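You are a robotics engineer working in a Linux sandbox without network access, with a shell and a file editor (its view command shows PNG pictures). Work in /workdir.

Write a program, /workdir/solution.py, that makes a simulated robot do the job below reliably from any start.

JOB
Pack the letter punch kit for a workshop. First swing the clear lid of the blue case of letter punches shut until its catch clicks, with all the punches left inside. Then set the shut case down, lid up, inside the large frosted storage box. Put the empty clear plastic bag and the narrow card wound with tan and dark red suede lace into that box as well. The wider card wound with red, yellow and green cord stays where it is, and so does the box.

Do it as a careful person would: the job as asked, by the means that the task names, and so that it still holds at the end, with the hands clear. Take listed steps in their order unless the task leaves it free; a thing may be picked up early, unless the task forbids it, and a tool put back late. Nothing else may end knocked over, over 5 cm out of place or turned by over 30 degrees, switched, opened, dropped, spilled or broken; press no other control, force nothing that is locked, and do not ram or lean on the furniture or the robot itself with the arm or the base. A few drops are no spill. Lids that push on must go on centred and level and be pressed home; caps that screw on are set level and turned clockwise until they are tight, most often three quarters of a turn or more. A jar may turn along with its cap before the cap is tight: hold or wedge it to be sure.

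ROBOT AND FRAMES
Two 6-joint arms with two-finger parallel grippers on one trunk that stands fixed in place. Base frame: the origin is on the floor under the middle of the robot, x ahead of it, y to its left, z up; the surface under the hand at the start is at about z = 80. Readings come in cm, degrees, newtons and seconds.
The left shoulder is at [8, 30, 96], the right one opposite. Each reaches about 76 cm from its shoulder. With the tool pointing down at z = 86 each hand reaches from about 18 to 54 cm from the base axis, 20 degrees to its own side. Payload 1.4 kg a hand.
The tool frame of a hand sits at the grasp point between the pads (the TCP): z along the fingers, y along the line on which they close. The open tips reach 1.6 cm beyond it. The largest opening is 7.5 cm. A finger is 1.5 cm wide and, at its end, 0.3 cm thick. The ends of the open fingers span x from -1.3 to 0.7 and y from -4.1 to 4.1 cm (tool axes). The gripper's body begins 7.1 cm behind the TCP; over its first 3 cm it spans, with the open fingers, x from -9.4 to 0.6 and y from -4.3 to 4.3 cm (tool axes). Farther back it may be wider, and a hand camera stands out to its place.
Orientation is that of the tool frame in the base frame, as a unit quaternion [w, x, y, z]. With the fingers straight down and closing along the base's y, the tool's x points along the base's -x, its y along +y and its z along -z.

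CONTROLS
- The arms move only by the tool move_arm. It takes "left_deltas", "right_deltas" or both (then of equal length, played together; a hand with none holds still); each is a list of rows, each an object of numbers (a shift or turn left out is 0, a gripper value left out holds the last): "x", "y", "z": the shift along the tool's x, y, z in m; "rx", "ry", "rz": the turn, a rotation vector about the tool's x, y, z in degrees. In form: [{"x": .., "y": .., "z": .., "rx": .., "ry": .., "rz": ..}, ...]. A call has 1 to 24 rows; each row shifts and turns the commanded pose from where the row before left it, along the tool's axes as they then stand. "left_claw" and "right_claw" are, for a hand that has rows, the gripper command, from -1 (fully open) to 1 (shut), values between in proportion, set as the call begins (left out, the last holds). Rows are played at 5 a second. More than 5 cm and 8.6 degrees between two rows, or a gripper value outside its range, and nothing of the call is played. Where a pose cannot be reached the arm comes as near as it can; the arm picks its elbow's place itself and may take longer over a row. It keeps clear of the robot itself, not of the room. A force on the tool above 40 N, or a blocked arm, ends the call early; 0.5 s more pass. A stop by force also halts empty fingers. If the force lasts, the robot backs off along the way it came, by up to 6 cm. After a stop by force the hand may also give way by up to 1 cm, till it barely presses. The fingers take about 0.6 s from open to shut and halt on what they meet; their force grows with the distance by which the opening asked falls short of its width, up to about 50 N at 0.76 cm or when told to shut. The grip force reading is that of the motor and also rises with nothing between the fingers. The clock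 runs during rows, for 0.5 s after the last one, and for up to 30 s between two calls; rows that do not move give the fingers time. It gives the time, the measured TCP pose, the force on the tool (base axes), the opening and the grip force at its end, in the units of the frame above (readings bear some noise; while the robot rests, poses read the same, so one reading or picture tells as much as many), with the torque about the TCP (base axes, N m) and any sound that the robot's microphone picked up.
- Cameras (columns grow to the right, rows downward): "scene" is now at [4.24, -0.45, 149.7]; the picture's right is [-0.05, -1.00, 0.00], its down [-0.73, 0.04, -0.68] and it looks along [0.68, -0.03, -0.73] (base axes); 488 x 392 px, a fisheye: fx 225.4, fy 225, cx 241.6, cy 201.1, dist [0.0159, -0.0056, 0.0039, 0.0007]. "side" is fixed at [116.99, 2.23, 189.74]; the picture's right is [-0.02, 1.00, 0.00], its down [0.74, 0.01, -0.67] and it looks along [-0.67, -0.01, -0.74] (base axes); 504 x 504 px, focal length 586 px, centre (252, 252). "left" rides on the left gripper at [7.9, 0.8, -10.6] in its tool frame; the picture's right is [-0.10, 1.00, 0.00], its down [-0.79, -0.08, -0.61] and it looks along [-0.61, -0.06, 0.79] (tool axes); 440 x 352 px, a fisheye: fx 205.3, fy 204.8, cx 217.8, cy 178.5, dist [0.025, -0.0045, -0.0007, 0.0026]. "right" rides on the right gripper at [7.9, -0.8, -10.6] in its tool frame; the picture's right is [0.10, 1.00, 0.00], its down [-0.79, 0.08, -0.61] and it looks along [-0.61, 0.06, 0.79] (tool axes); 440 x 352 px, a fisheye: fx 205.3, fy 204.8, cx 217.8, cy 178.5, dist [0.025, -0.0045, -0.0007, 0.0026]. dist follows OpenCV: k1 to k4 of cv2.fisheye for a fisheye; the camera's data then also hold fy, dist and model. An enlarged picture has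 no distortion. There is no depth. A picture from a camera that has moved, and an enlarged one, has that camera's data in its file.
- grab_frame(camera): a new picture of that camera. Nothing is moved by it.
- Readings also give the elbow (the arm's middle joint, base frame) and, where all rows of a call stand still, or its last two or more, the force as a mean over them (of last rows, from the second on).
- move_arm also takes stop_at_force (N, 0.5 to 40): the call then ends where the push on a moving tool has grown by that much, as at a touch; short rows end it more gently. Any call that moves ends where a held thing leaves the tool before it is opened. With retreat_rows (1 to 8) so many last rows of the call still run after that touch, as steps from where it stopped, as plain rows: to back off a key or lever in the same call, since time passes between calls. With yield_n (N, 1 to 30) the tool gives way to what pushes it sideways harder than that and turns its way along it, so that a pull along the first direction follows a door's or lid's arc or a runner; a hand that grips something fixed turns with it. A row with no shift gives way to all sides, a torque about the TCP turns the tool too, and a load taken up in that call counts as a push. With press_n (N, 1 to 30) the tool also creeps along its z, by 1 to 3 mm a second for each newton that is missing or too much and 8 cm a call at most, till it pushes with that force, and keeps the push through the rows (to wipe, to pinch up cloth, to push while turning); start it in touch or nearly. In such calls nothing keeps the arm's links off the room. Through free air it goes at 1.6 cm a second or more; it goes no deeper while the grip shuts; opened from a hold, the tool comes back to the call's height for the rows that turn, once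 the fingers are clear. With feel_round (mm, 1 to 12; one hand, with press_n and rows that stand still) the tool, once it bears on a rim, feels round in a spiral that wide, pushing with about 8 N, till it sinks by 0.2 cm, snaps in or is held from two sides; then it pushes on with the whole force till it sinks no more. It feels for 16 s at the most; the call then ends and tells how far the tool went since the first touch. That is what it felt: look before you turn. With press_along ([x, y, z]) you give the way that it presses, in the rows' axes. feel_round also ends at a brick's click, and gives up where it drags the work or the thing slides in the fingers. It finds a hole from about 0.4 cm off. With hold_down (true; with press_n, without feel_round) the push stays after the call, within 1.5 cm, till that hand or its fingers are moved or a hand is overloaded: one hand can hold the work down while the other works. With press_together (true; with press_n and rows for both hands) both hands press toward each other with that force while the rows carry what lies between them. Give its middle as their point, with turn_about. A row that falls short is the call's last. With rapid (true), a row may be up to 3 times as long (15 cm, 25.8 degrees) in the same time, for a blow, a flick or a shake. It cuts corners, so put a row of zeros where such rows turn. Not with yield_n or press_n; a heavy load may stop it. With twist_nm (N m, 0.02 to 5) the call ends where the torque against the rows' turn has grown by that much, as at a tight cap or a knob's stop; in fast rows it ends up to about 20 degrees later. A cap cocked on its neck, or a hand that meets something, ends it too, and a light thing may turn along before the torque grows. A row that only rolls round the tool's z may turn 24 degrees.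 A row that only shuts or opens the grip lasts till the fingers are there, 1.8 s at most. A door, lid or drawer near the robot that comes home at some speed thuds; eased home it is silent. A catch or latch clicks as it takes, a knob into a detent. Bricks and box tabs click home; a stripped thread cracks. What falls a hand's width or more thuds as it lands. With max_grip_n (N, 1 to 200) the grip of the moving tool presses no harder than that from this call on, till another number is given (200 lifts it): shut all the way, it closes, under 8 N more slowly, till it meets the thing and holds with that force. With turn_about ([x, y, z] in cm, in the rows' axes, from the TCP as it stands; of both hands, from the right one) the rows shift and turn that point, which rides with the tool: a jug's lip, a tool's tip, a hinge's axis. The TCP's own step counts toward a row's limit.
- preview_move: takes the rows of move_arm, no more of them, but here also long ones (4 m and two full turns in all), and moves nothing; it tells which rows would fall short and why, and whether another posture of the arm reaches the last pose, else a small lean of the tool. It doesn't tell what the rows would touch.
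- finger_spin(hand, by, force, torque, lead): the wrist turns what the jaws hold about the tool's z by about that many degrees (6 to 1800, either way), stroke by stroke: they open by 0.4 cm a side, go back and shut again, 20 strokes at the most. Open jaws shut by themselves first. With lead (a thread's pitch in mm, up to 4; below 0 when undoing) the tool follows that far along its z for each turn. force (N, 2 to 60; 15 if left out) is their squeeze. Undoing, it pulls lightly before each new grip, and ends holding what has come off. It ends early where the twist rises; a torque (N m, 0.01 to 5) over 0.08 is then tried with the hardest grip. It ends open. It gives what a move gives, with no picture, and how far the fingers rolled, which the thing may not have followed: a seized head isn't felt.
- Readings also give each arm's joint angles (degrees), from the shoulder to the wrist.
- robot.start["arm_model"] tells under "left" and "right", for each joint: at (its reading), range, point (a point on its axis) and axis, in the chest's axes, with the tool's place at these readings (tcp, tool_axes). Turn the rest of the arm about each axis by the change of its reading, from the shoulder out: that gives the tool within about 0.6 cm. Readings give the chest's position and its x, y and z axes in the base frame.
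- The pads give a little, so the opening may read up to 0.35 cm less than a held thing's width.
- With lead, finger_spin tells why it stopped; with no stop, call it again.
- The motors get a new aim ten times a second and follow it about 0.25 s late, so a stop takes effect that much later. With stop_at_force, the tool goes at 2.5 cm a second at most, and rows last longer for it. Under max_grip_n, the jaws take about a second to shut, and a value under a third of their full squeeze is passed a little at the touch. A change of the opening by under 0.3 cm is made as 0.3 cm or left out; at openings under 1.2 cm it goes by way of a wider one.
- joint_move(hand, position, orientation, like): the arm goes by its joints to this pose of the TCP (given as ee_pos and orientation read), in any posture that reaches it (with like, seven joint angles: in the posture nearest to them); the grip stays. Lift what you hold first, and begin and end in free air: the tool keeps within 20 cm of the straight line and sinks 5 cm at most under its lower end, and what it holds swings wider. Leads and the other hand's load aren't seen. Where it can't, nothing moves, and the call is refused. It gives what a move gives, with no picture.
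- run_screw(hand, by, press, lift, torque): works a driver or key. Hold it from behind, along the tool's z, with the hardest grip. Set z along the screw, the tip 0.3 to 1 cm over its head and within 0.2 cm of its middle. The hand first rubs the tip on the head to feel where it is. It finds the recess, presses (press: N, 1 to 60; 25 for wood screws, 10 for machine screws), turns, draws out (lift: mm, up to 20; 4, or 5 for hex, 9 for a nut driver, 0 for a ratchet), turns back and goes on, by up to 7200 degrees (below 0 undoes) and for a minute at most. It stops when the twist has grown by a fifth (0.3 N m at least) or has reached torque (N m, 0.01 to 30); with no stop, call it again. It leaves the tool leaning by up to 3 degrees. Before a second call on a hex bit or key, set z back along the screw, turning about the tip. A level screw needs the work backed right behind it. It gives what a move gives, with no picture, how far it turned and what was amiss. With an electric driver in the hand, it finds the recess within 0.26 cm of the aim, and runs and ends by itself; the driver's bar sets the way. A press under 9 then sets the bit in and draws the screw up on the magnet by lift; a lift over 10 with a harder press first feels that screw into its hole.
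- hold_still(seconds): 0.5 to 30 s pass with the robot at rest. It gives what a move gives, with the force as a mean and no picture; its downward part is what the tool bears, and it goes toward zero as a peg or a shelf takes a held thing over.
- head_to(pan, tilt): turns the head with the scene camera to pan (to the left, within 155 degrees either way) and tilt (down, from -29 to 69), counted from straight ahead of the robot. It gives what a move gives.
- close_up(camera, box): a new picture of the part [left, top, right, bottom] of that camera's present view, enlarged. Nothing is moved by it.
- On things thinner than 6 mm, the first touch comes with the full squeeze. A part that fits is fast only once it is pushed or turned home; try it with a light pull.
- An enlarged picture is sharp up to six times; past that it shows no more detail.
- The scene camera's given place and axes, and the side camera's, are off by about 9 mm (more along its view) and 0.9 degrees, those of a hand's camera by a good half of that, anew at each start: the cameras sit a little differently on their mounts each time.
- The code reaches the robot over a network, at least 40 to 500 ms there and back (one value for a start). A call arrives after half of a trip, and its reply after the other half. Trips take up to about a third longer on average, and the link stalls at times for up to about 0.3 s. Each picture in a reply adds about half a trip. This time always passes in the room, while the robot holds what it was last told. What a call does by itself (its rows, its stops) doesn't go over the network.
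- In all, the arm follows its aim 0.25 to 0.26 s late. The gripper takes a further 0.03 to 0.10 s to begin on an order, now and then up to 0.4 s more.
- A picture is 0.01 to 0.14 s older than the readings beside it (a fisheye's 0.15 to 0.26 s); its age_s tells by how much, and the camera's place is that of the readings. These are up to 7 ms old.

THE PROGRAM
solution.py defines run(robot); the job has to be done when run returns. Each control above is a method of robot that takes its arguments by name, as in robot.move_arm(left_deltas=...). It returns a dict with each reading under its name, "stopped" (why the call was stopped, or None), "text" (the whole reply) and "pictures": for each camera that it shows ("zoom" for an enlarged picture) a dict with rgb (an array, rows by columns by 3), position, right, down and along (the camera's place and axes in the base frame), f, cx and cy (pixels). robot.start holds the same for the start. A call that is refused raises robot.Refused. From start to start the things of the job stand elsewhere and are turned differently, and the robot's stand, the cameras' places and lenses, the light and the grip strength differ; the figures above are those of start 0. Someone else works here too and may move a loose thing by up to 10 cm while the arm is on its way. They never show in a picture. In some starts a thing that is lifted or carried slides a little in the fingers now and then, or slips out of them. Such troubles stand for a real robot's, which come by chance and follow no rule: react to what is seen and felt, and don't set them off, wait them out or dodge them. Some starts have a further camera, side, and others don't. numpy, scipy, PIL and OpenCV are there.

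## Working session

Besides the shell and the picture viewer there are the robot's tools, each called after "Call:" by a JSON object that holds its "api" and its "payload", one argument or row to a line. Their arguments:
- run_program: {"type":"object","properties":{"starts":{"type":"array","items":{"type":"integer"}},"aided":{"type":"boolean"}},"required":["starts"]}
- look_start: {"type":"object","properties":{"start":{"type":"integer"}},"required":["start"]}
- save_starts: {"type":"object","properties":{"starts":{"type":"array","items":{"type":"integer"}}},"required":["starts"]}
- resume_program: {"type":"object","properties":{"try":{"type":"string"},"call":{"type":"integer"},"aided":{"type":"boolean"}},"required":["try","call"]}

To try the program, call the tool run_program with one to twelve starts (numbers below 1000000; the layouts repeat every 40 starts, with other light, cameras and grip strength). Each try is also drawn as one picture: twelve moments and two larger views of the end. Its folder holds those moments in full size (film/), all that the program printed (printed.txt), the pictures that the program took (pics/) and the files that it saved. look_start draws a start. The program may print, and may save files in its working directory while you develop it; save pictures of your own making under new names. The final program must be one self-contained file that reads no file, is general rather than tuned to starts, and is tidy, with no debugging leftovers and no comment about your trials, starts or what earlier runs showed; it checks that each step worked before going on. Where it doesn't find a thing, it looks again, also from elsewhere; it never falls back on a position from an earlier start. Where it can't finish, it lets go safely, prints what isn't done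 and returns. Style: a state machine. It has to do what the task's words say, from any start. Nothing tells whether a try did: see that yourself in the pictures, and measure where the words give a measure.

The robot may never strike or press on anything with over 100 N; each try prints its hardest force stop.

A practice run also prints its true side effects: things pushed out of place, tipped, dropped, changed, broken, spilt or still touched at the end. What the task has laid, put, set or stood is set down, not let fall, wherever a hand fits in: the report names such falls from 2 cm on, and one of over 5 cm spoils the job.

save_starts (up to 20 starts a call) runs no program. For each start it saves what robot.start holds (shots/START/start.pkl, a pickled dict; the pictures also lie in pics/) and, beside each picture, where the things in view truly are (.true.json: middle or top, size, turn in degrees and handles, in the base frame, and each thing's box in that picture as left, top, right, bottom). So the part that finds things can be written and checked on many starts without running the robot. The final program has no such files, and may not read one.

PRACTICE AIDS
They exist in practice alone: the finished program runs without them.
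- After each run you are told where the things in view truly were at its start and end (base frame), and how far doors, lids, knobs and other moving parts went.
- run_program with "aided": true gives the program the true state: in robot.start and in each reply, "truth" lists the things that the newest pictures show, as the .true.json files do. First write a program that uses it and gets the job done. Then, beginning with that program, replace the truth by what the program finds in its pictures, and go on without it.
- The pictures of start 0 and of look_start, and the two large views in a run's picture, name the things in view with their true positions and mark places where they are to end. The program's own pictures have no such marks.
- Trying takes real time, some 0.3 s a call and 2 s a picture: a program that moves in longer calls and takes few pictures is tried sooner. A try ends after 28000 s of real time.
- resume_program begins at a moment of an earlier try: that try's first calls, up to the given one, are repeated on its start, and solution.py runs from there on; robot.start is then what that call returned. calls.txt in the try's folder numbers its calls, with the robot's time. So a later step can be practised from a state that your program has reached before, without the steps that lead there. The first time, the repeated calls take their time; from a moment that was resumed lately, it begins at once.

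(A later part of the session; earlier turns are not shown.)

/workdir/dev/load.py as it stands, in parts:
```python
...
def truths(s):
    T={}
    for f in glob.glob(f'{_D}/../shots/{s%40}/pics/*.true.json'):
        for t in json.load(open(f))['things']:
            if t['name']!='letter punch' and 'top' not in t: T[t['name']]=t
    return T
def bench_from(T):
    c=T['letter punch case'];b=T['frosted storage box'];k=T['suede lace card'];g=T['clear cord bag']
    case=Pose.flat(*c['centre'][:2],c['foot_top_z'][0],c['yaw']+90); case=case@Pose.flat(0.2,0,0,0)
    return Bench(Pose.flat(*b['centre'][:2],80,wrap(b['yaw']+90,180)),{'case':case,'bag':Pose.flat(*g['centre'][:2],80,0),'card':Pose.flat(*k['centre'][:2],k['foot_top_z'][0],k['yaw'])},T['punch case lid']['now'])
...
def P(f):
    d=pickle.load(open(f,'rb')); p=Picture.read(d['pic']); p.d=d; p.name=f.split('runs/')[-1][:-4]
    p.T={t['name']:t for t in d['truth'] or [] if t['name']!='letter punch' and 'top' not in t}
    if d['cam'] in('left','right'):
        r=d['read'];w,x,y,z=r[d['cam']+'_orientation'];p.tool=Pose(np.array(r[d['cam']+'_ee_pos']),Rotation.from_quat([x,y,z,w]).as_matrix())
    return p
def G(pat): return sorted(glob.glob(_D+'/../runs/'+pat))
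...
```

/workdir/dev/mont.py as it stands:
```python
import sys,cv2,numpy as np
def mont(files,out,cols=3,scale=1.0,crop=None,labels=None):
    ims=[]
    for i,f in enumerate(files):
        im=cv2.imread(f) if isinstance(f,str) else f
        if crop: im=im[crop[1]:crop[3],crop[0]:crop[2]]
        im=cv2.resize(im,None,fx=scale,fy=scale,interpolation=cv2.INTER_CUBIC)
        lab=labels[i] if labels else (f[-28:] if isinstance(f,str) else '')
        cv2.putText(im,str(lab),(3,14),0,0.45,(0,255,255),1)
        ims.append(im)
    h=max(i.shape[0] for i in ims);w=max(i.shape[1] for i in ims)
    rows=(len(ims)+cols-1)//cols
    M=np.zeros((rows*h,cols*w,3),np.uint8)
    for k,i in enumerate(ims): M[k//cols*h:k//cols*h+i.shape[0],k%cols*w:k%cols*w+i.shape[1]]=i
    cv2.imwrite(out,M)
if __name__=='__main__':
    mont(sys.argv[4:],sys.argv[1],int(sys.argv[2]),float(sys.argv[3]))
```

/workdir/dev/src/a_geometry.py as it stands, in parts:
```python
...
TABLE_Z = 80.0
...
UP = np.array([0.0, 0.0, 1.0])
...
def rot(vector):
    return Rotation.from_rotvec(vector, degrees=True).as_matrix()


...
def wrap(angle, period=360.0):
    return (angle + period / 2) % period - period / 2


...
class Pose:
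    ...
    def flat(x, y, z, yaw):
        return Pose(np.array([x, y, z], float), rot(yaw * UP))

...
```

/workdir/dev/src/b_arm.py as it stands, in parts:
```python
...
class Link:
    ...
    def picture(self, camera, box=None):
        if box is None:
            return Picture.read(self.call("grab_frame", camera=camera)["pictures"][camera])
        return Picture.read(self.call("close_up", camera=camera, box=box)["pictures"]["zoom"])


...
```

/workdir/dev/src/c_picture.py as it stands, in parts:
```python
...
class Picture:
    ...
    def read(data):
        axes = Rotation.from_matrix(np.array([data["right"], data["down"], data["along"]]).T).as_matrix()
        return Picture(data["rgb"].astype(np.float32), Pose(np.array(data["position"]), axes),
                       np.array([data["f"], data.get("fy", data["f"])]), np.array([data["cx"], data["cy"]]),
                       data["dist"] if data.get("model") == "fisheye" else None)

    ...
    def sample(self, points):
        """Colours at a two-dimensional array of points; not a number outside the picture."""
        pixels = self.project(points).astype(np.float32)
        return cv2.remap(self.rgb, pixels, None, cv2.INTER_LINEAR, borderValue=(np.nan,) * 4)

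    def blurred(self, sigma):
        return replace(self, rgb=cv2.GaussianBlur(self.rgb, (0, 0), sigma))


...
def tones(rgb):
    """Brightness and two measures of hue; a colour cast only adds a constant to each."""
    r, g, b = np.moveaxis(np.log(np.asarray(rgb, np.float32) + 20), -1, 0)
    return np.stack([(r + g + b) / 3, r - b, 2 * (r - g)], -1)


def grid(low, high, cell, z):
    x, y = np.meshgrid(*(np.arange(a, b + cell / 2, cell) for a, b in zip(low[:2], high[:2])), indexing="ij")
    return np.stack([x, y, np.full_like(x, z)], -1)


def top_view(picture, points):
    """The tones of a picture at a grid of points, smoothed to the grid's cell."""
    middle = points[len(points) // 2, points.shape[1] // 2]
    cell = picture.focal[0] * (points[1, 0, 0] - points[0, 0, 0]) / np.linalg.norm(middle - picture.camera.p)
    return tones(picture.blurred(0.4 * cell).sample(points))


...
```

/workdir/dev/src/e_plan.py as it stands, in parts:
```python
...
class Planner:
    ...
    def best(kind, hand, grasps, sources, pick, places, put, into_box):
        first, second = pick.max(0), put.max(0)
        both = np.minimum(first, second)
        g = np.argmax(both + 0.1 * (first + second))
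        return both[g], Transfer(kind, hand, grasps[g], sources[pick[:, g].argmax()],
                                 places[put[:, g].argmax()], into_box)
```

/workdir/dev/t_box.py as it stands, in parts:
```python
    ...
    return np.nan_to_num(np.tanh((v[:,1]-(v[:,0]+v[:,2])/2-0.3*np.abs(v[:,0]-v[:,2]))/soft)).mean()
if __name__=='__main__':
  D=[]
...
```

View /workdir/view/a.png

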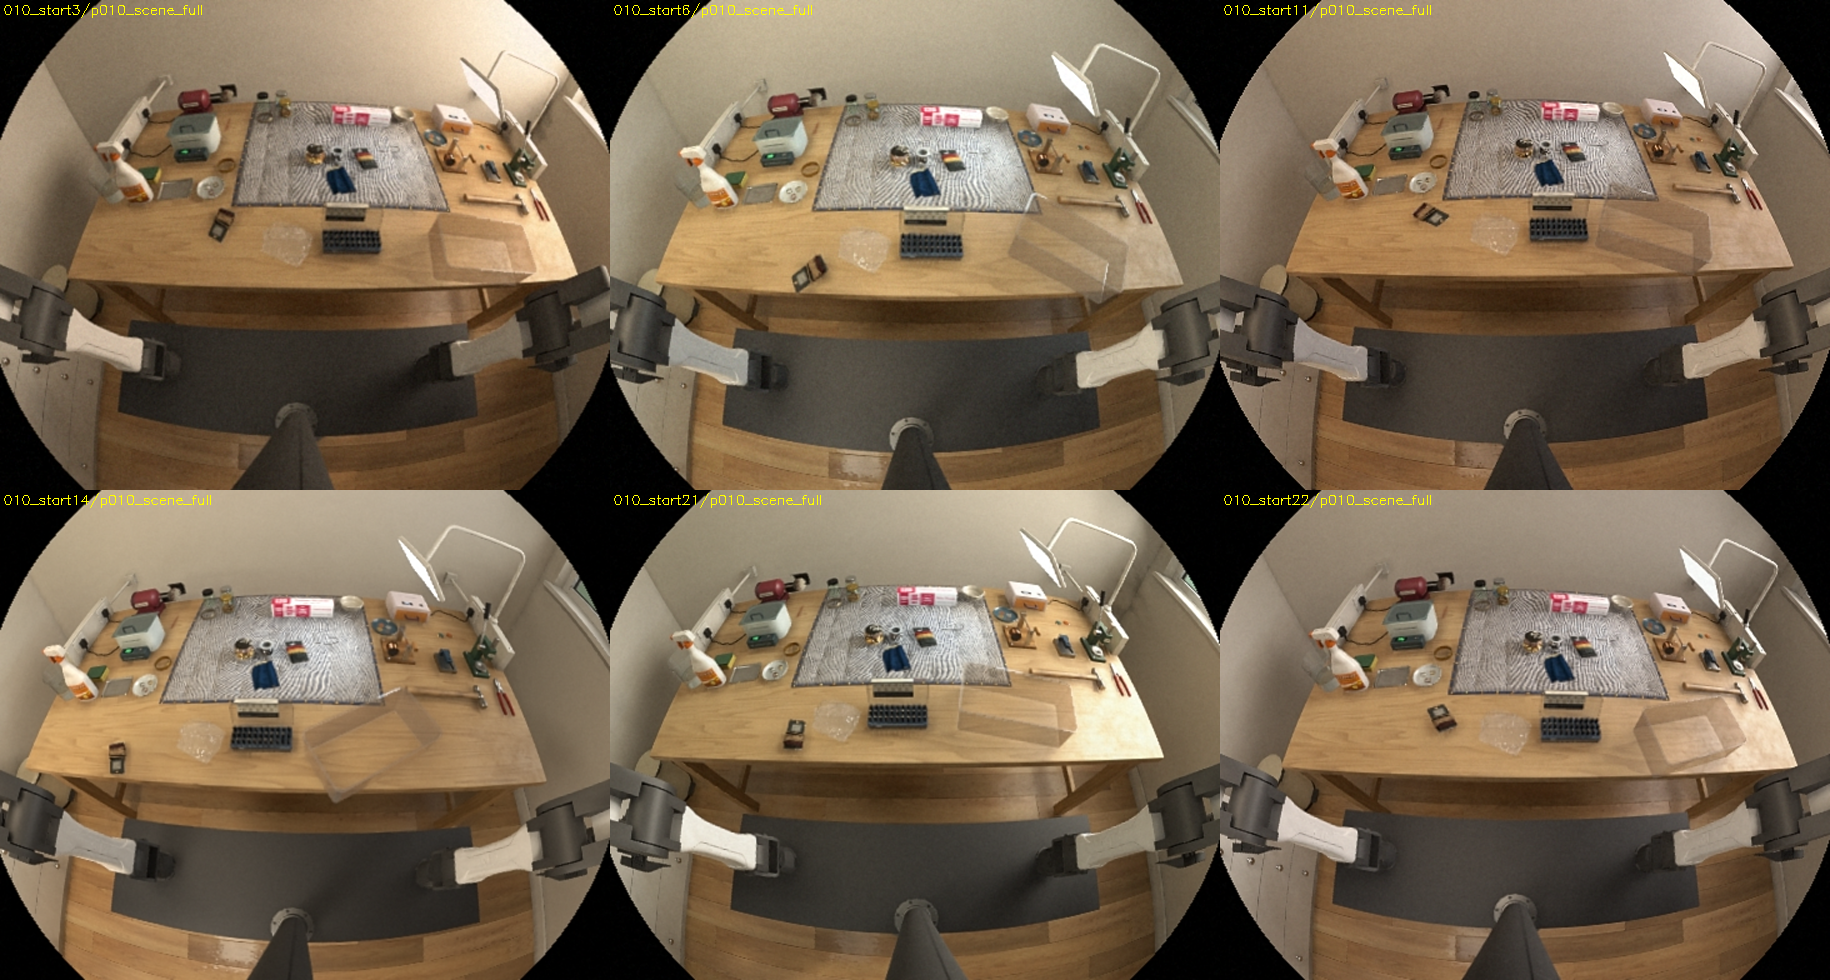

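```bash
cd /workdir/dev; cat > t_box3.py <<'EOF'
from load import *
LOOPS=(((8.7,16.35),10.25),((8.02,15.55),0.15))
def ridge(left,middle,right):
    return np.nan_to_num(np.tanh((middle-(left+right)/2-0.3*np.abs(left-right))/0.02))
def paleness(rgb): return -tones(rgb)[...,1]
def box_search(picture,low,high,count,cell=0.4,fun=paleness,w=3):
    middle=(np.array(low[:2])+high[:2])/2
    radius=np.linalg.norm(np.subtract(high[:2],low[:2]))/2+20
    views=[]
    for half,z in LOOPS:
        pts=grid(middle-radius,middle+radius,cell,TABLE_Z+z)
        c=picture.focal[0]*cell/np.linalg.norm(pts.mean((0,1))-picture.camera.p)
        views.append(fun(picture.blurred(0.7*c).sample(pts)))
    n=len(pts);yaws=np.arange(-90,90,3);S=[]
    for yaw in yaws:
        M=cv2.getRotationMatrix2D(((n-1)/2,(n-1)/2),float(-yaw),1)
        tot=0
        for (half,z),v in zip(LOOPS,views):
            t=cv2.warpAffine(v,M,(n,n),borderValue=np.nan)
            for ax in (0,1):
                r=ridge(np.roll(t,w,ax),t,np.roll(t,-w,ax))
                r=ndimage.uniform_filter1d(r,int(2*(half[1-ax]-1.8)/cell),1-ax)
                k=round(half[ax]/cell)
                tot=tot+(np.roll(r,k,ax)+np.roll(r,-k,ax))*half[1-ax]
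        S.append(cv2.warpAffine(tot/ (2*sum(sum(h) for h,_ in LOOPS)),M,(n,n),flags=cv2.WARP_INVERSE_MAP|cv2.INTER_LINEAR))
    S=np.array(S);best=S.max(0)
    best[((pts[...,:2]<low[:2])|(pts[...,:2]>high[:2])).any(-1)]=-1
    peaks=np.argwhere((best==ndimage.maximum_filter(best,int(6/cell)))&(best>-1))
    peaks=peaks[np.argsort(-best[tuple(peaks.T)])[:count]]
    return [(best[i,j],Pose.flat(*pts[i,j,:2],TABLE_Z,yaws[S[:,i,j].argmax()])) for i,j in peaks]
if __name__=='__main__':
  for d in G('010_*')+G('009_*'):
    T=truths(int(d.split('start')[-1]));t=T['frosted storage box'];q=Pose.flat(*t['centre'][:2],80,wrap(t['yaw']+90,180))
    for pat in ('p010_*','p011_*','p015_*'):
        p=P(glob.glob(d+'/'+pat)[0]);t0=time.time()
        r=box_search(p,(25,-68),(62,60),3)
        print(p.name,[(round(float(s),2),(c.p-q.p)[:2].round(1).tolist(),round(wrap(c.yaw-q.yaw,180))) for s,c in r],round(time.time()-t0,1))
EOF
python3 t_box3.py
```

```text
010_start1/p010_scene_full [(0.29, [-1.0, 4.7], 0), (0.26, [-0.2, 1.1], 0), (0.2, [-2.2, 8.7], 0)] 0.9
010_start1/p011_scene_R [(0.26, [-1.4, 4.7], 0), (0.26, [-2.2, 8.7], 0), (0.16, [10.6, -43.3], 78)] 0.8
010_start1/p015_scene_box [(0.32, [-2.2, 8.3], 0), (0.29, [-0.6, 1.1], 0), (0.28, [-1.4, 4.7], 0)] 0.8
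010_start10/p010_scene_full [(0.23, [-5.5, 43.3], -11), (0.22, [-5.5, 48.9], -11), (0.22, [-5.5, 38.1], -11)] 0.8
010_start10/p011_scene_R [(0.3, [1.3, 0.1], 1), (0.21, [2.1, -3.9], -2), (0.2, [0.5, 4.1], 1)] 0.8
010_start10/p015_scene_box [(0.37, [1.3, 0.1], 1), (0.24, [2.1, -3.9], -2), (0.24, [-20.3, -11.1], -11)] 0.8
010_start11/p010_scene_full [(0.3, [0.7, -0.4], 1), (0.24, [-6.1, 40.0], 19), (0.23, [-6.1, 29.2], 19)] 0.9
010_start11/p011_scene_R [(0.52, [0.7, -0.8], 1), (0.3, [-1.7, -8.4], 1), (0.27, [-0.5, -4.8], 1)] 0.7
010_start11/p015_scene_box [(0.58, [0.7, -0.8], 1), (0.33, [-1.7, -8.4], 1), (0.32, [-0.5, -4.8], 1)] 0.7
010_start13/p010_scene_full [(0.43, [0.2, 1.0], 0), (0.38, [-6.6, 1.0], 0), (0.3, [-7.0, 7.4], 0)] 0.7
010_start13/p011_scene_R [(0.32, [-7.0, -9.0], 0), (0.31, [0.2, 0.6], 0), (0.28, [-7.0, -14.2], 0)] 0.5
010_start13/p015_scene_box [(0.57, [0.2, 0.6], 0), (0.47, [-7.0, 0.6], 0), (0.39, [-7.0, 7.0], 0)] 0.5
010_start14/p010_scene_full [(0.15, [13.8, -28.7], -29), (0.15, [-1.4, 1.3], -2), (0.1, [5.8, -35.9], 58)] 0.8
010_start14/p011_scene_R [(0.17, [-1.4, 0.9], -2), (0.13, [13.4, -36.3], -32), (0.13, [13.8, -28.7], -32)] 0.7
010_start14/p015_scene_box [(0.29, [-1.4, 0.9], -2), (0.16, [-3.4, 4.9], -2), (0.16, [-11.8, 4.1], -89)] 0.8
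010_start2/p010_scene_full [(0.33, [1.3, -0.4], 1), (0.21, [1.3, -9.2], 1), (0.2, [3.3, -17.2], -89)] 0.7
010_start2/p011_scene_R [(0.31, [0.9, -0.8], 1), (0.23, [17.3, -32.4], 1), (0.22, [0.9, 7.2], 1)] 1.0
010_start2/p015_scene_box [(0.33, [0.9, -0.8], 1), (0.24, [1.3, -9.2], 1), (0.24, [0.9, 3.6], 1)] 0.8
010_start21/p010_scene_full [(0.2, [-9.2, 34.3], 11), (0.18, [1.6, -0.5], 2), (0.16, [-9.2, 28.3], 11)] 0.9
010_start21/p011_scene_R [(0.16, [-21.2, -32.1], 11), (0.16, [1.6, -0.9], -1), (0.14, [2.8, 5.1], -1)] 0.8
010_start21/p015_scene_box [(0.23, [1.6, -0.9], -1), (0.17, [-21.6, -18.5], 11), (0.16, [10.0, 5.9], -88)] 0.9
010_start22/p010_scene_full [(0.19, [-3.4, 30.1], -12), (0.13, [-3.4, 25.7], -12), (0.13, [-3.4, 38.1], -12)] 0.9
010_start22/p011_scene_R [(0.22, [1.8, 1.7], 0), (0.21, [-7.0, 7.7], -90), (0.2, [0.6, 7.3], 0)] 0.7
010_start22/p015_scene_box [(0.24, [1.8, 1.7], 0), (0.22, [-7.0, 7.7], -90), (0.21, [-1.0, 14.5], 0)] 0.9
010_start23/p010_scene_full [(0.48, [0.5, 0.5], 2), (0.39, [0.1, 4.1], 2), (0.33, [1.3, -8.3], -1)] 0.8
010_start23/p011_scene_R [(0.48, [0.5, -1.1], 2), (0.43, [1.3, -8.3], 2), (0.22, [5.7, -7.9], -88)] 0.8
010_start23/p015_scene_box [(0.52, [0.5, -0.3], 2), (0.43, [1.3, -8.3], 2), (0.34, [-0.7, 9.3], 2)] 0.9
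010_start3/p010_scene_full [(0.32, [1.1, 2.9], -1), (0.22, [1.5, 7.7], 2), (0.2, [1.1, -2.7], 2)] 1.0
010_start3/p011_scene_R [(0.39, [1.1, 2.9], -1), (0.3, [1.5, 7.7], -1), (0.23, [0.7, -2.7], 2)] 0.9
010_start3/p015_scene_box [(0.39, [1.1, 2.9], -1), (0.33, [1.5, 7.7], -1), (0.23, [0.3, -2.7], -1)] 0.8
010_start4/p010_scene_full [(0.36, [-0.1, 2.2], 0), (0.17, [-1.7, 7.8], 0), (0.14, [-3.3, 78.6], -18)] 0.8
010_start4/p011_scene_R [(0.52, [-0.1, 1.8], 0), (0.3, [2.7, -7.0], 0), (0.29, [-2.5, 9.8], -3)] 0.9
010_start4/p015_scene_box [(0.71, [-0.1, 1.8], 0), (0.38, [-1.3, 5.4], 0), (0.34, [-2.5, 9.8], -3)] 0.8
010_start6/p010_scene_full [(0.29, [-0.4, -0.6], 1), (0.14, [-6.4, 28.2], 31), (0.14, [-6.0, 17.0], 31)] 0.8
010_start6/p011_scene_R [(0.49, [-0.8, -1.0], 1), (0.27, [-3.2, -5.0], 1), (0.13, [17.6, 25.4], 31)] 0.8
010_start6/p015_scene_box [(0.55, [-0.8, -1.0], 1), (0.31, [-4.8, -7.8], 1), (0.15, [1.2, -11.8], -2)] 0.6
009_start0/p010_scene_full [(0.39, [4.2, 7.7], -90), (0.33, [7.8, 7.3], -90), (0.32, [-0.2, 0.1], 0)] 0.6
009_start0/p011_scene_R [(0.34, [-0.2, -1.1], 0), (0.27, [-0.2, 6.9], 3), (0.25, [-0.6, -9.5], 3)] 0.7
009_start0/p015_scene_box [(0.42, [-0.2, 0.1], 0), (0.32, [7.4, 7.3], -90), (0.3, [3.8, 7.3], -90)] 0.7
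```

```bash
cd /workdir/dev; cat > t_v.py <<'EOF'
from load import *
ims=[]
for s in (1,14,21,22,10):
    p=P(G(f'010_start{s}/p015_*')[0]);t=tones(cv2.GaussianBlur(p.rgb,(0,0),1))
    def g(a,k): return cv2.cvtColor(np.clip(128+(a-np.median(a))*k,0,255).astype(np.uint8),cv2.COLOR_GRAY2BGR)
    ims+=[p.rgb[:,:,::-1].astype(np.uint8),g(-t[...,1],700),g(t[...,0],400),g(t[...,2],900)]
    print(p.rgb.shape)
mont([i[40:-40] if i.shape[0]>420 else i for i in ims],'../view/a.png',4,0.9,labels=['']*40)
EOF
python3 t_v.py
```

```text
(488, 488, 3)
(488, 488, 3)
(488, 488, 3)
(488, 488, 3)
(488, 488, 3)
```

View /workdir/view/a.png

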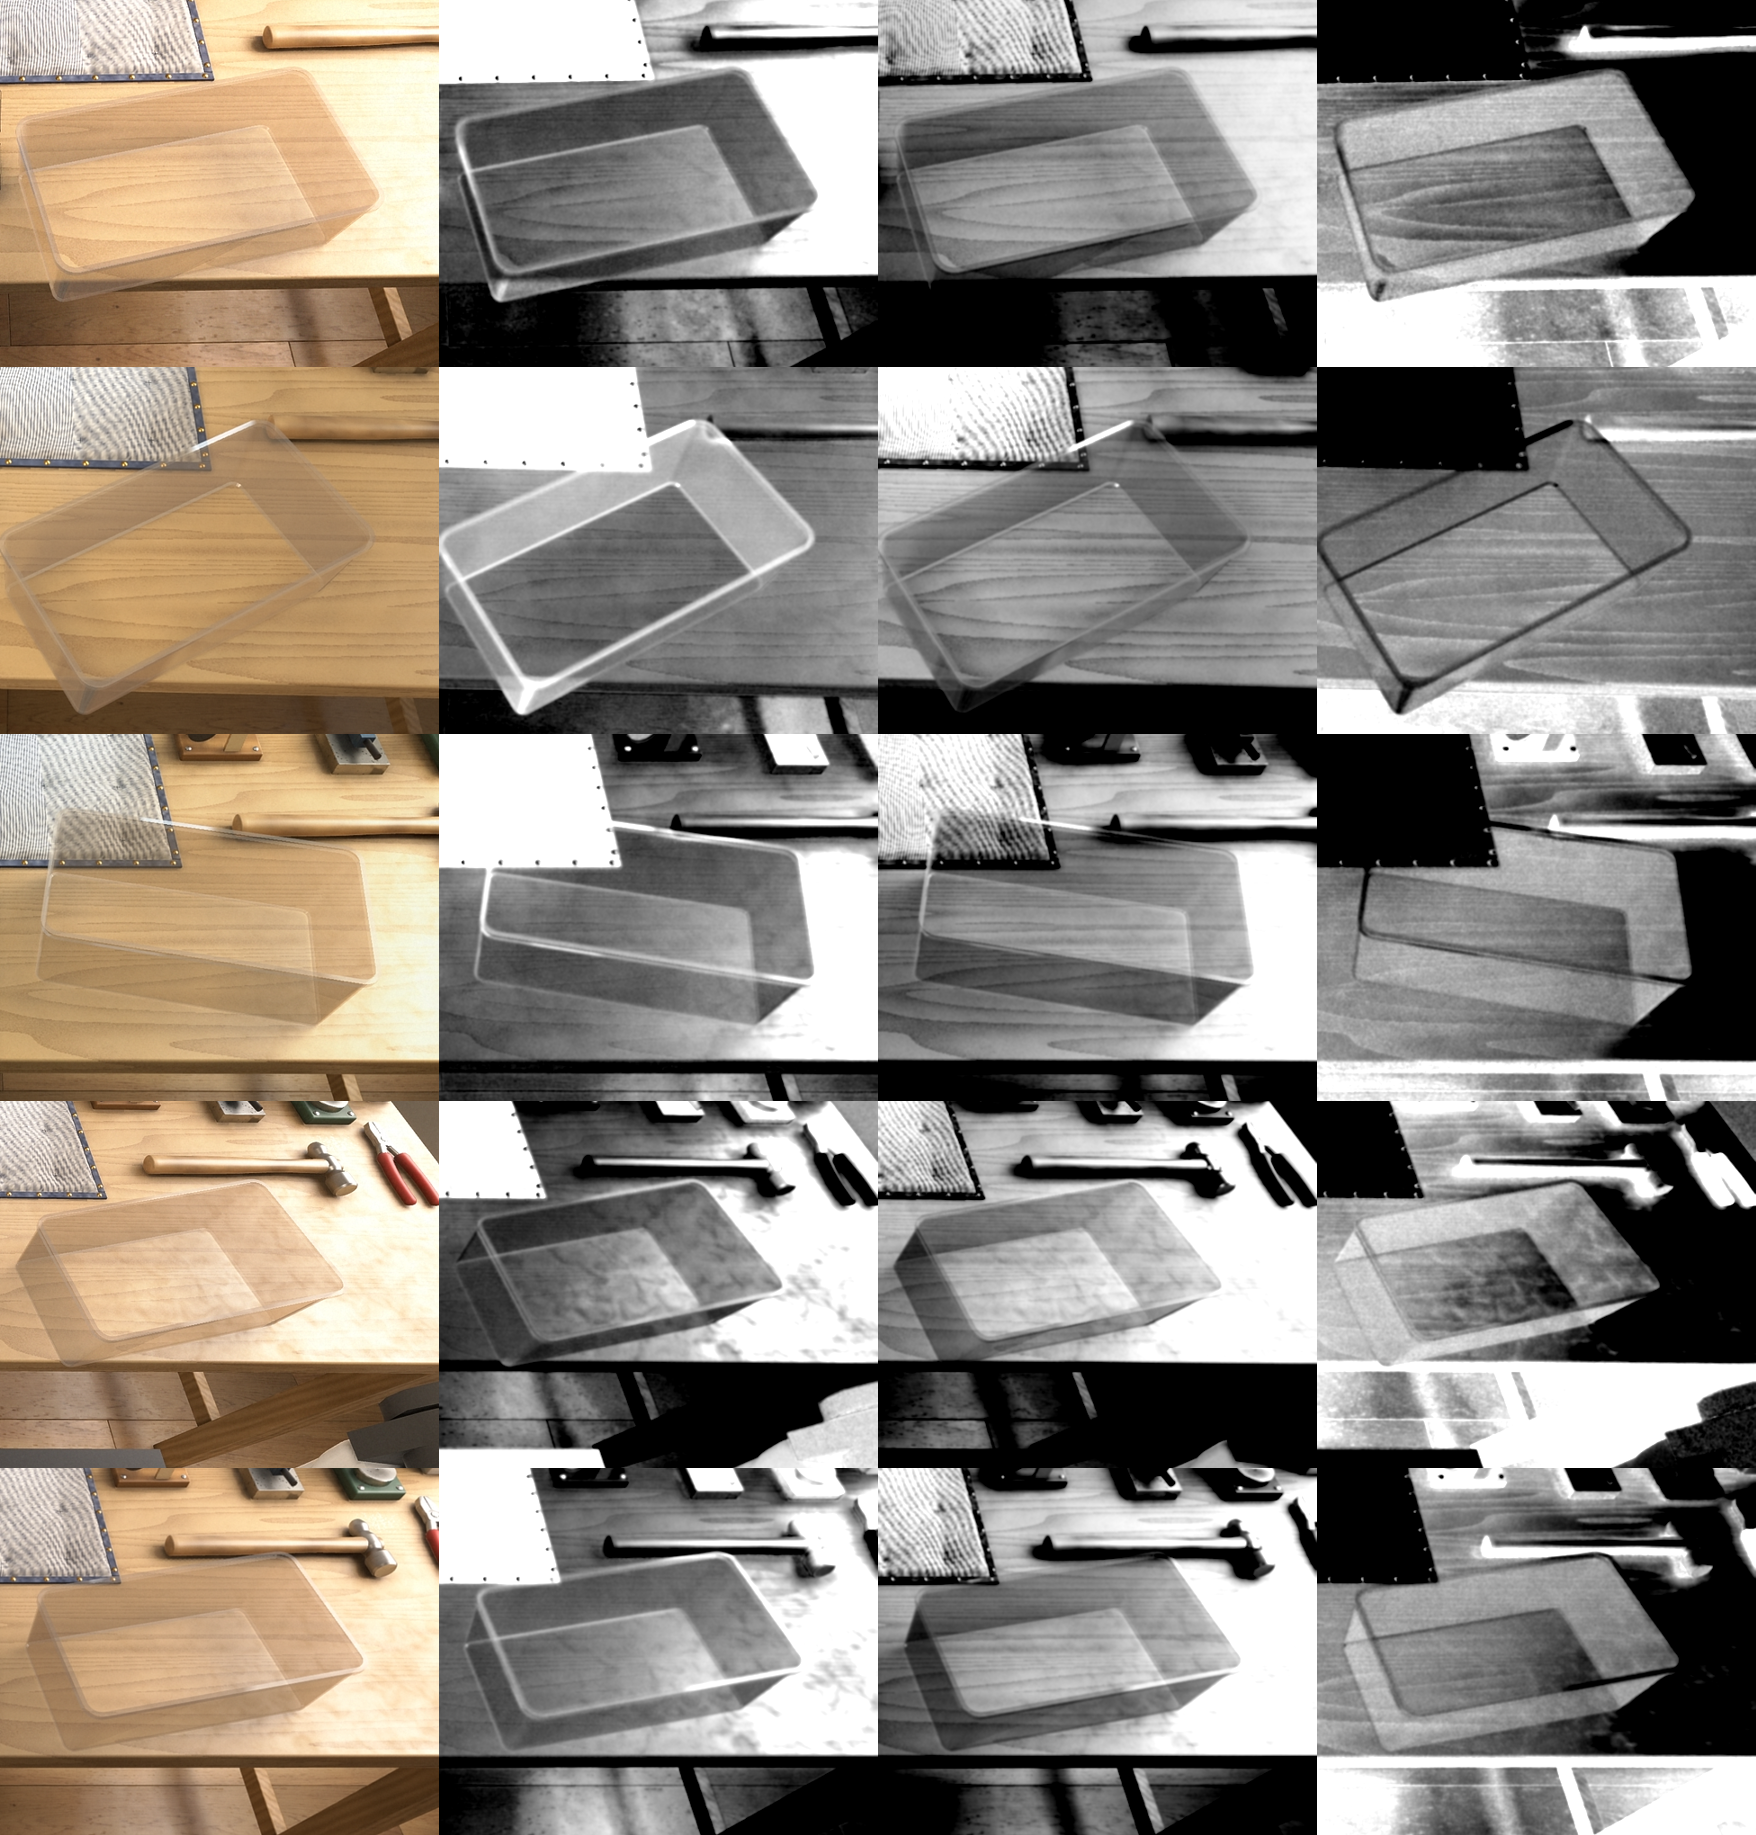

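```bash
cd /workdir/dev; cat > t_box4.py <<'EOF'
from load import *
RIM,BOT=np.array([8.7,16.35,10.25]),np.array([8.02,15.55,0.15])
def box_lines(spacing):
    """rows: point, outward normal, the way to the other edge of the same wall"""
    rows=[]
    for across,along in ((0,1),(1,0)):
        for sign in (1,-1):
            for share in np.linspace(-1,1,int(2*BOT[along]/spacing)+1):
                f=np.ones(3);f[across]=sign;f[along]=share*(1-2.0/BOT[along])
                n=sign*np.eye(3)[across]
                rows+=[(RIM*f,n,(BOT-RIM)*f),(BOT*f,n,(RIM-BOT)*f)]
    return np.array(rows).transpose(1,0,2)
class BoxView:
    def __init__(s,picture,near,width,spacing):
        s.w=width;s.lines=box_lines(spacing)
        px=picture.focal[0]/np.linalg.norm(near-picture.camera.p)
        s.pic=replace(picture,rgb=cv2.GaussianBlur(tones(picture.rgb),(0,0),max(0.6,width*px*s.B)))
    B=0.25;KS=0.02;KR=0.03
    def terms(s,places,R):
        pts,nor,wall=s.lines@R.T
        P=places[:,None]+pts
        ray=P-s.pic.camera.p
        spread=(wall*nor).sum(-1)-wall[:,2]*(ray*nor).sum(-1)/ray[...,2]
        a,m,b=(s.pic.sample(P+k*s.w*nor) for k in(-1,0,1))
        step=np.tanh((a-b)[...,0]/s.KS)*np.clip(spread/s.w/1.5,-1,1)
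        a,m,b=a[...,1],m[...,1],b[...,1]
        ridge=np.tanh(((a+b)/2-m-0.3*np.abs(a-b))/s.KR)
        return np.nan_to_num(step).mean(-1),np.nan_to_num(ridge).mean(-1)
def search(view,low,high,cell,yaws,count,wr):
    pts=grid(low,high,cell,TABLE_Z);S=[]
    for yaw in yaws:
        st,ri=view.terms(pts.reshape(-1,3),rot(yaw*UP));S.append((st+wr*ri).reshape(pts.shape[:2]))
    S=np.array(S);best=S.max(0)
    peaks=np.argwhere(best==ndimage.maximum_filter(best,int(6/cell)))
    peaks=peaks[np.argsort(-best[tuple(peaks.T)])[:count]]
    return [(best[i,j],Pose.flat(*pts[i,j,:2],TABLE_Z,yaws[S[:,i,j].argmax()])) for i,j in peaks]
if __name__=='__main__':
  for d in G('010_*')+G('009_*'):
    T=truths(int(d.split('start')[-1]));t=T['frosted storage box'];q=Pose.flat(*t['centre'][:2],80,wrap(t['yaw']+90,180))
    for pat in ('p010_*',):
      for wr in (0,):
        p=P(glob.glob(d+'/'+pat)[0]);t0=time.time()
        r=search(BoxView(p,np.array([42,0,85]),1.2,4.5),(27,-66),(60,60),1.2,np.arange(-90,90,5),3,wr)
        print(p.name,[(round(float(s),2),(c.p-q.p)[:2].round(1).tolist(),round(wrap(c.yaw-q.yaw,180))) for s,c in r],round(time.time()-t0,1))
EOF
python3 t_box4.py
```

```text
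010_start1/p010_scene_full [(0.65, [-1.3, 1.3], 8), (0.6, [-6.1, 10.9], -2), (0.58, [-6.1, 19.3], -7)] 2.6
010_start10/p010_scene_full [(0.76, [1.8, 0.3], -1), (0.64, [-10.2, 29.1], -6), (0.53, [-10.2, 47.1], -16)] 2.8
010_start11/p010_scene_full [(0.76, [0.8, 1.0], -1), (0.65, [4.4, 8.2], -1), (0.65, [4.4, 11.8], 4)] 2.9
010_start13/p010_scene_full [(0.7, [0.3, -0.4], -5), (0.67, [23.1, -26.8], 5), (0.63, [21.9, 77.6], 0)] 3.3
010_start14/p010_scene_full [(0.59, [-8.1, 25.5], -34), (0.57, [-0.9, 63.9], 81), (0.54, [-9.3, 20.7], -39)] 2.9
010_start2/p010_scene_full [(0.8, [1.8, 0.2], 1), (0.67, [1.8, 5.0], 1), (0.63, [-6.6, 66.2], 6)] 2.5
010_start21/p010_scene_full [(0.69, [1.7, -1.1], 1), (0.66, [4.1, 9.7], 1), (0.58, [-13.9, 37.3], 6)] 2.3
010_start22/p010_scene_full [(0.72, [1.9, 1.5], -2), (0.62, [-5.3, 33.9], -2), (0.6, [19.9, 80.7], 83)] 2.4
010_start23/p010_scene_full [(0.6, [-5.4, 17.5], -4), (0.59, [21.0, 15.1], -64), (0.57, [21.0, 31.9], -49)] 2.4
010_start3/p010_scene_full [(0.72, [1.2, 2.7], -5), (0.62, [-7.2, -3.3], -85), (0.57, [-1.2, 11.1], 10)] 2.6
010_start4/p010_scene_full [(0.62, [-5.6, 32.8], -23), (0.59, [16.0, 29.2], 37), (0.58, [0.4, 1.6], 2)] 2.4
010_start6/p010_scene_full [(0.65, [-1.1, -1.2], 1), (0.58, [18.1, 48.0], -54), (0.58, [18.1, 44.4], -19)] 2.6
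009_start0/p010_scene_full [(0.59, [19.1, 54.3], -87), (0.59, [-6.1, 30.3], 13), (0.55, [20.3, 33.9], -47)] 2.5
```

```bash
cd /workdir/dev; python3 - <<'EOF'
import re
s=open('t_box4.py').read()
s=s.replace("""        step=np.tanh((a-b)[...,0]/s.KS)*np.clip(spread/s.w/1.5,-1,1)
""","""        d=a-b
        calm=np.exp(-(d[...,0]/s.KB)**2-(d[...,1]/s.KH)**2)
        step=np.tanh(d[...,0]/s.KS)*np.clip(spread/s.w/1.5,-1,1)*calm
""").replace("B=0.25;KS=0.02;KR=0.03","B=0.25;KS=0.04;KR=0.03;KB=0.4;KH=0.2").replace("ridge=np.tanh(((a+b)/2-m-0.3*np.abs(a-b))/s.KR)","ridge=np.tanh(((a+b)/2-m-0.3*np.abs(a-b))/s.KR)*calm")
s=s.replace("for wr in (0,):","for wr in (0,0.7):")
open('t_box4.py','w').write(s)
EOF
python3 t_box4.py
```

```text
010_start1/p010_scene_full [(0.45, [-1.3, 1.3], 8), (0.4, [16.7, 51.7], 78), (0.38, [16.7, 43.3], 73)] 2.8
010_start1/p010_scene_full [(0.44, [-0.1, 1.3], 3), (0.37, [-1.3, 4.9], -2), (0.34, [-2.5, 10.9], -2)] 2.5
010_start10/p010_scene_full [(0.58, [1.8, 0.3], -1), (0.47, [-10.2, 29.1], -6), (0.42, [-10.2, 47.1], -16)] 3.0
010_start10/p010_scene_full [(0.65, [1.8, 0.3], -1), (0.34, [-10.2, 29.1], -6), (0.32, [10.2, 53.1], -86)] 2.9
010_start11/p010_scene_full [(0.61, [0.8, 1.0], -1), (0.49, [4.4, 11.8], 4), (0.45, [6.8, 15.4], -6)] 3.0
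010_start11/p010_scene_full [(0.7, [0.8, -0.2], -1), (0.51, [3.2, 5.8], -1), (0.48, [4.4, 11.8], 4)] 2.9
010_start13/p010_scene_full [(0.59, [1.5, -0.4], 0), (0.48, [1.5, 11.6], 0), (0.46, [23.1, -26.8], 0)] 2.4
010_start13/p010_scene_full [(0.74, [0.3, 0.8], 0), (0.49, [0.3, 9.2], 0), (0.45, [23.1, 30.8], 0)] 2.8
010_start14/p010_scene_full [(0.43, [-2.1, 1.5], -4), (0.38, [20.7, -33.3], -34), (0.37, [20.7, -46.5], -24)] 2.6
010_start14/p010_scene_full [(0.46, [-2.1, 1.5], -4), (0.36, [-3.3, 5.1], -4), (0.3, [-6.9, 12.3], -4)] 2.8
010_start2/p010_scene_full [(0.59, [1.8, 0.2], 1), (0.48, [1.8, 5.0], 1), (0.44, [1.8, 9.8], -4)] 3.0
010_start2/p010_scene_full [(0.65, [1.8, 0.2], 1), (0.47, [1.8, 5.0], 1), (0.43, [1.8, 9.8], -4)] 2.7
010_start21/p010_scene_full [(0.5, [1.7, -1.1], 1), (0.48, [4.1, 8.5], -4), (0.46, [-13.9, 31.3], 11)] 2.8
010_start21/p010_scene_full [(0.6, [1.7, -1.1], 1), (0.43, [4.1, 8.5], -4), (0.39, [-15.1, 2.5], 1)] 2.8
010_start22/p010_scene_full [(0.54, [0.7, 2.7], -2), (0.42, [-8.9, -11.7], -52), (0.39, [-8.9, 7.5], 88)] 2.7
010_start22/p010_scene_full [(0.5, [1.9, 1.5], -2), (0.32, [-8.9, -11.7], -52), (0.31, [-7.7, 7.5], 88)] 3.0
010_start23/p010_scene_full [(0.5, [0.6, -1.7], 6), (0.38, [10.2, 75.1], 11), (0.38, [17.4, -1.7], 1)] 2.9
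010_start23/p010_scene_full [(0.65, [0.6, 0.7], 1), (0.34, [-0.6, 11.5], 1), (0.32, [12.6, 9.1], 1)] 2.9
010_start3/p010_scene_full [(0.56, [1.2, 2.7], -5), (0.41, [-7.2, -3.3], -85), (0.37, [9.6, 20.7], 10)] 2.8
010_start3/p010_scene_full [(0.64, [1.2, 2.7], 0), (0.31, [1.2, -2.1], 0), (0.3, [-7.2, -3.3], -85)] 2.9
010_start4/p010_scene_full [(0.57, [0.4, 1.6], 2), (0.42, [-4.4, -9.2], -83), (0.4, [-3.2, 13.6], 2)] 2.7
010_start4/p010_scene_full [(0.69, [0.4, 1.6], -3), (0.37, [-3.2, 12.4], 2), (0.33, [18.4, 47.2], 72)] 2.7
010_start6/p010_scene_full [(0.56, [-1.1, -1.2], 1), (0.43, [4.9, 8.4], 1), (0.41, [-5.9, -8.4], 1)] 2.5
010_start6/p010_scene_full [(0.63, [-1.1, -1.2], 1), (0.43, [4.9, 8.4], 1), (0.4, [-5.9, -9.6], 1)] 2.7
009_start0/p010_scene_full [(0.46, [19.1, 54.3], -87), (0.38, [1.1, 0.3], -2), (0.37, [1.1, 7.5], -12)] 2.6
009_start0/p010_scene_full [(0.54, [-0.1, 0.3], -2), (0.33, [19.1, 54.3], -87), (0.3, [17.9, 45.9], 83)] 2.7
```

```bash
cd /workdir/dev; ls ../runs/007_start0 ../runs/007_start0/pics | head -60; cat > t_v.py <<'EOF'
from load import *
ims=[]
for s in (1,14,21,22,3):
    p=P(G(f'010_start{s}/p016_*')[0]);t=tones(cv2.GaussianBlur(p.rgb,(0,0),1))
    def g(a,k): return cv2.cvtColor(np.clip(128+(a-np.median(a))*k,0,255).astype(np.uint8),cv2.COLOR_GRAY2BGR)
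    ims+=[p.rgb[:,:,::-1].astype(np.uint8),g(-t[...,1],400),g(t[...,0],400)]
    f=P(G(f'010_start{s}/p010_*')[0]);v=np.nan_to_num(top_view(f,grid((20,-70),(66,70),0.5,81)))[::-1,::-1]
    ims+=[cv2.resize(np.vstack([g(-v[...,1],400),g(v[...,0],400)]),None,fx=2.6,fy=2.6)]
    print(p.T['clear cord bag'])
mont(ims,'../view/a.png',4,0.62,labels=['']*40)
EOF
python3 t_v.py
```

```text
../runs/007_start0:
b0.pkl
b0.png
b1.pkl
b1.png
b2.pkl
b2.png
b3.pkl
b3.png
b4.pkl
b4.png
b5.pkl
b5.png
b6.pkl
b6.png
b7.pkl
b7.png
calls.txt
film
film.png
k0.pkl
k0.png
k1.pkl
k1.png
k2.pkl
k2.png
k3.pkl
k3.png
k4.pkl
k4.png
k5.pkl
k5.png
k7.pkl
k7.png
pics
printed.txt
s0.pkl
s0.png
solution.py

../runs/007_start0/pics:
000_left.json
000_left.png
000_right.json
000_right.png
000_scene.json
000_scene.png
000_side.json
000_side.png
004_scene.json
004_scene.png
006_zoom.json
006_zoom.png
008_zoom.json
008_zoom.png
011_zoom.json
011_zoom.png
013_zoom.json
013_zoom.png
016_zoom.json
{'name': 'clear cord bag', 'centre': [42.5, 24.0, 81.2], 'corners': [[48.6, 27.2, 82.2], [40.1, 30.6, 80.4], [35.0, 20.1, 80.3], [44.8, 15.9, 81.0]], 'top_z': 84.6}
{'name': 'clear cord bag', 'centre': [42.5, 29.0, 81.2], 'corners': [[48.6, 32.2, 82.2], [40.1, 35.6, 80.4], [35.0, 25.1, 80.3], [44.8, 20.9, 81.0]], 'top_z': 84.6}
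{'name': 'clear cord bag', 'centre': [47.5, 24.0, 81.2], 'corners': [[53.6, 27.2, 82.2], [45.1, 30.6, 80.4], [40.0, 20.1, 80.3], [49.8, 15.9, 81.0]], 'top_z': 84.6}
{'name': 'clear cord bag', 'centre': [42.5, 4.0, 81.2], 'corners': [[48.6, 7.2, 82.2], [40.1, 10.6, 80.4], [35.0, 0.1, 80.3], [44.8, -4.1, 81.0]], 'top_z': 84.6}
{'name': 'clear cord bag', 'centre': [42.5, 4.0, 81.2], 'corners': [[48.6, 7.2, 82.2], [40.1, 10.6, 80.4], [35.0, 0.1, 80.3], [44.8, -4.1, 81.0]], 'top_z': 84.6}
```

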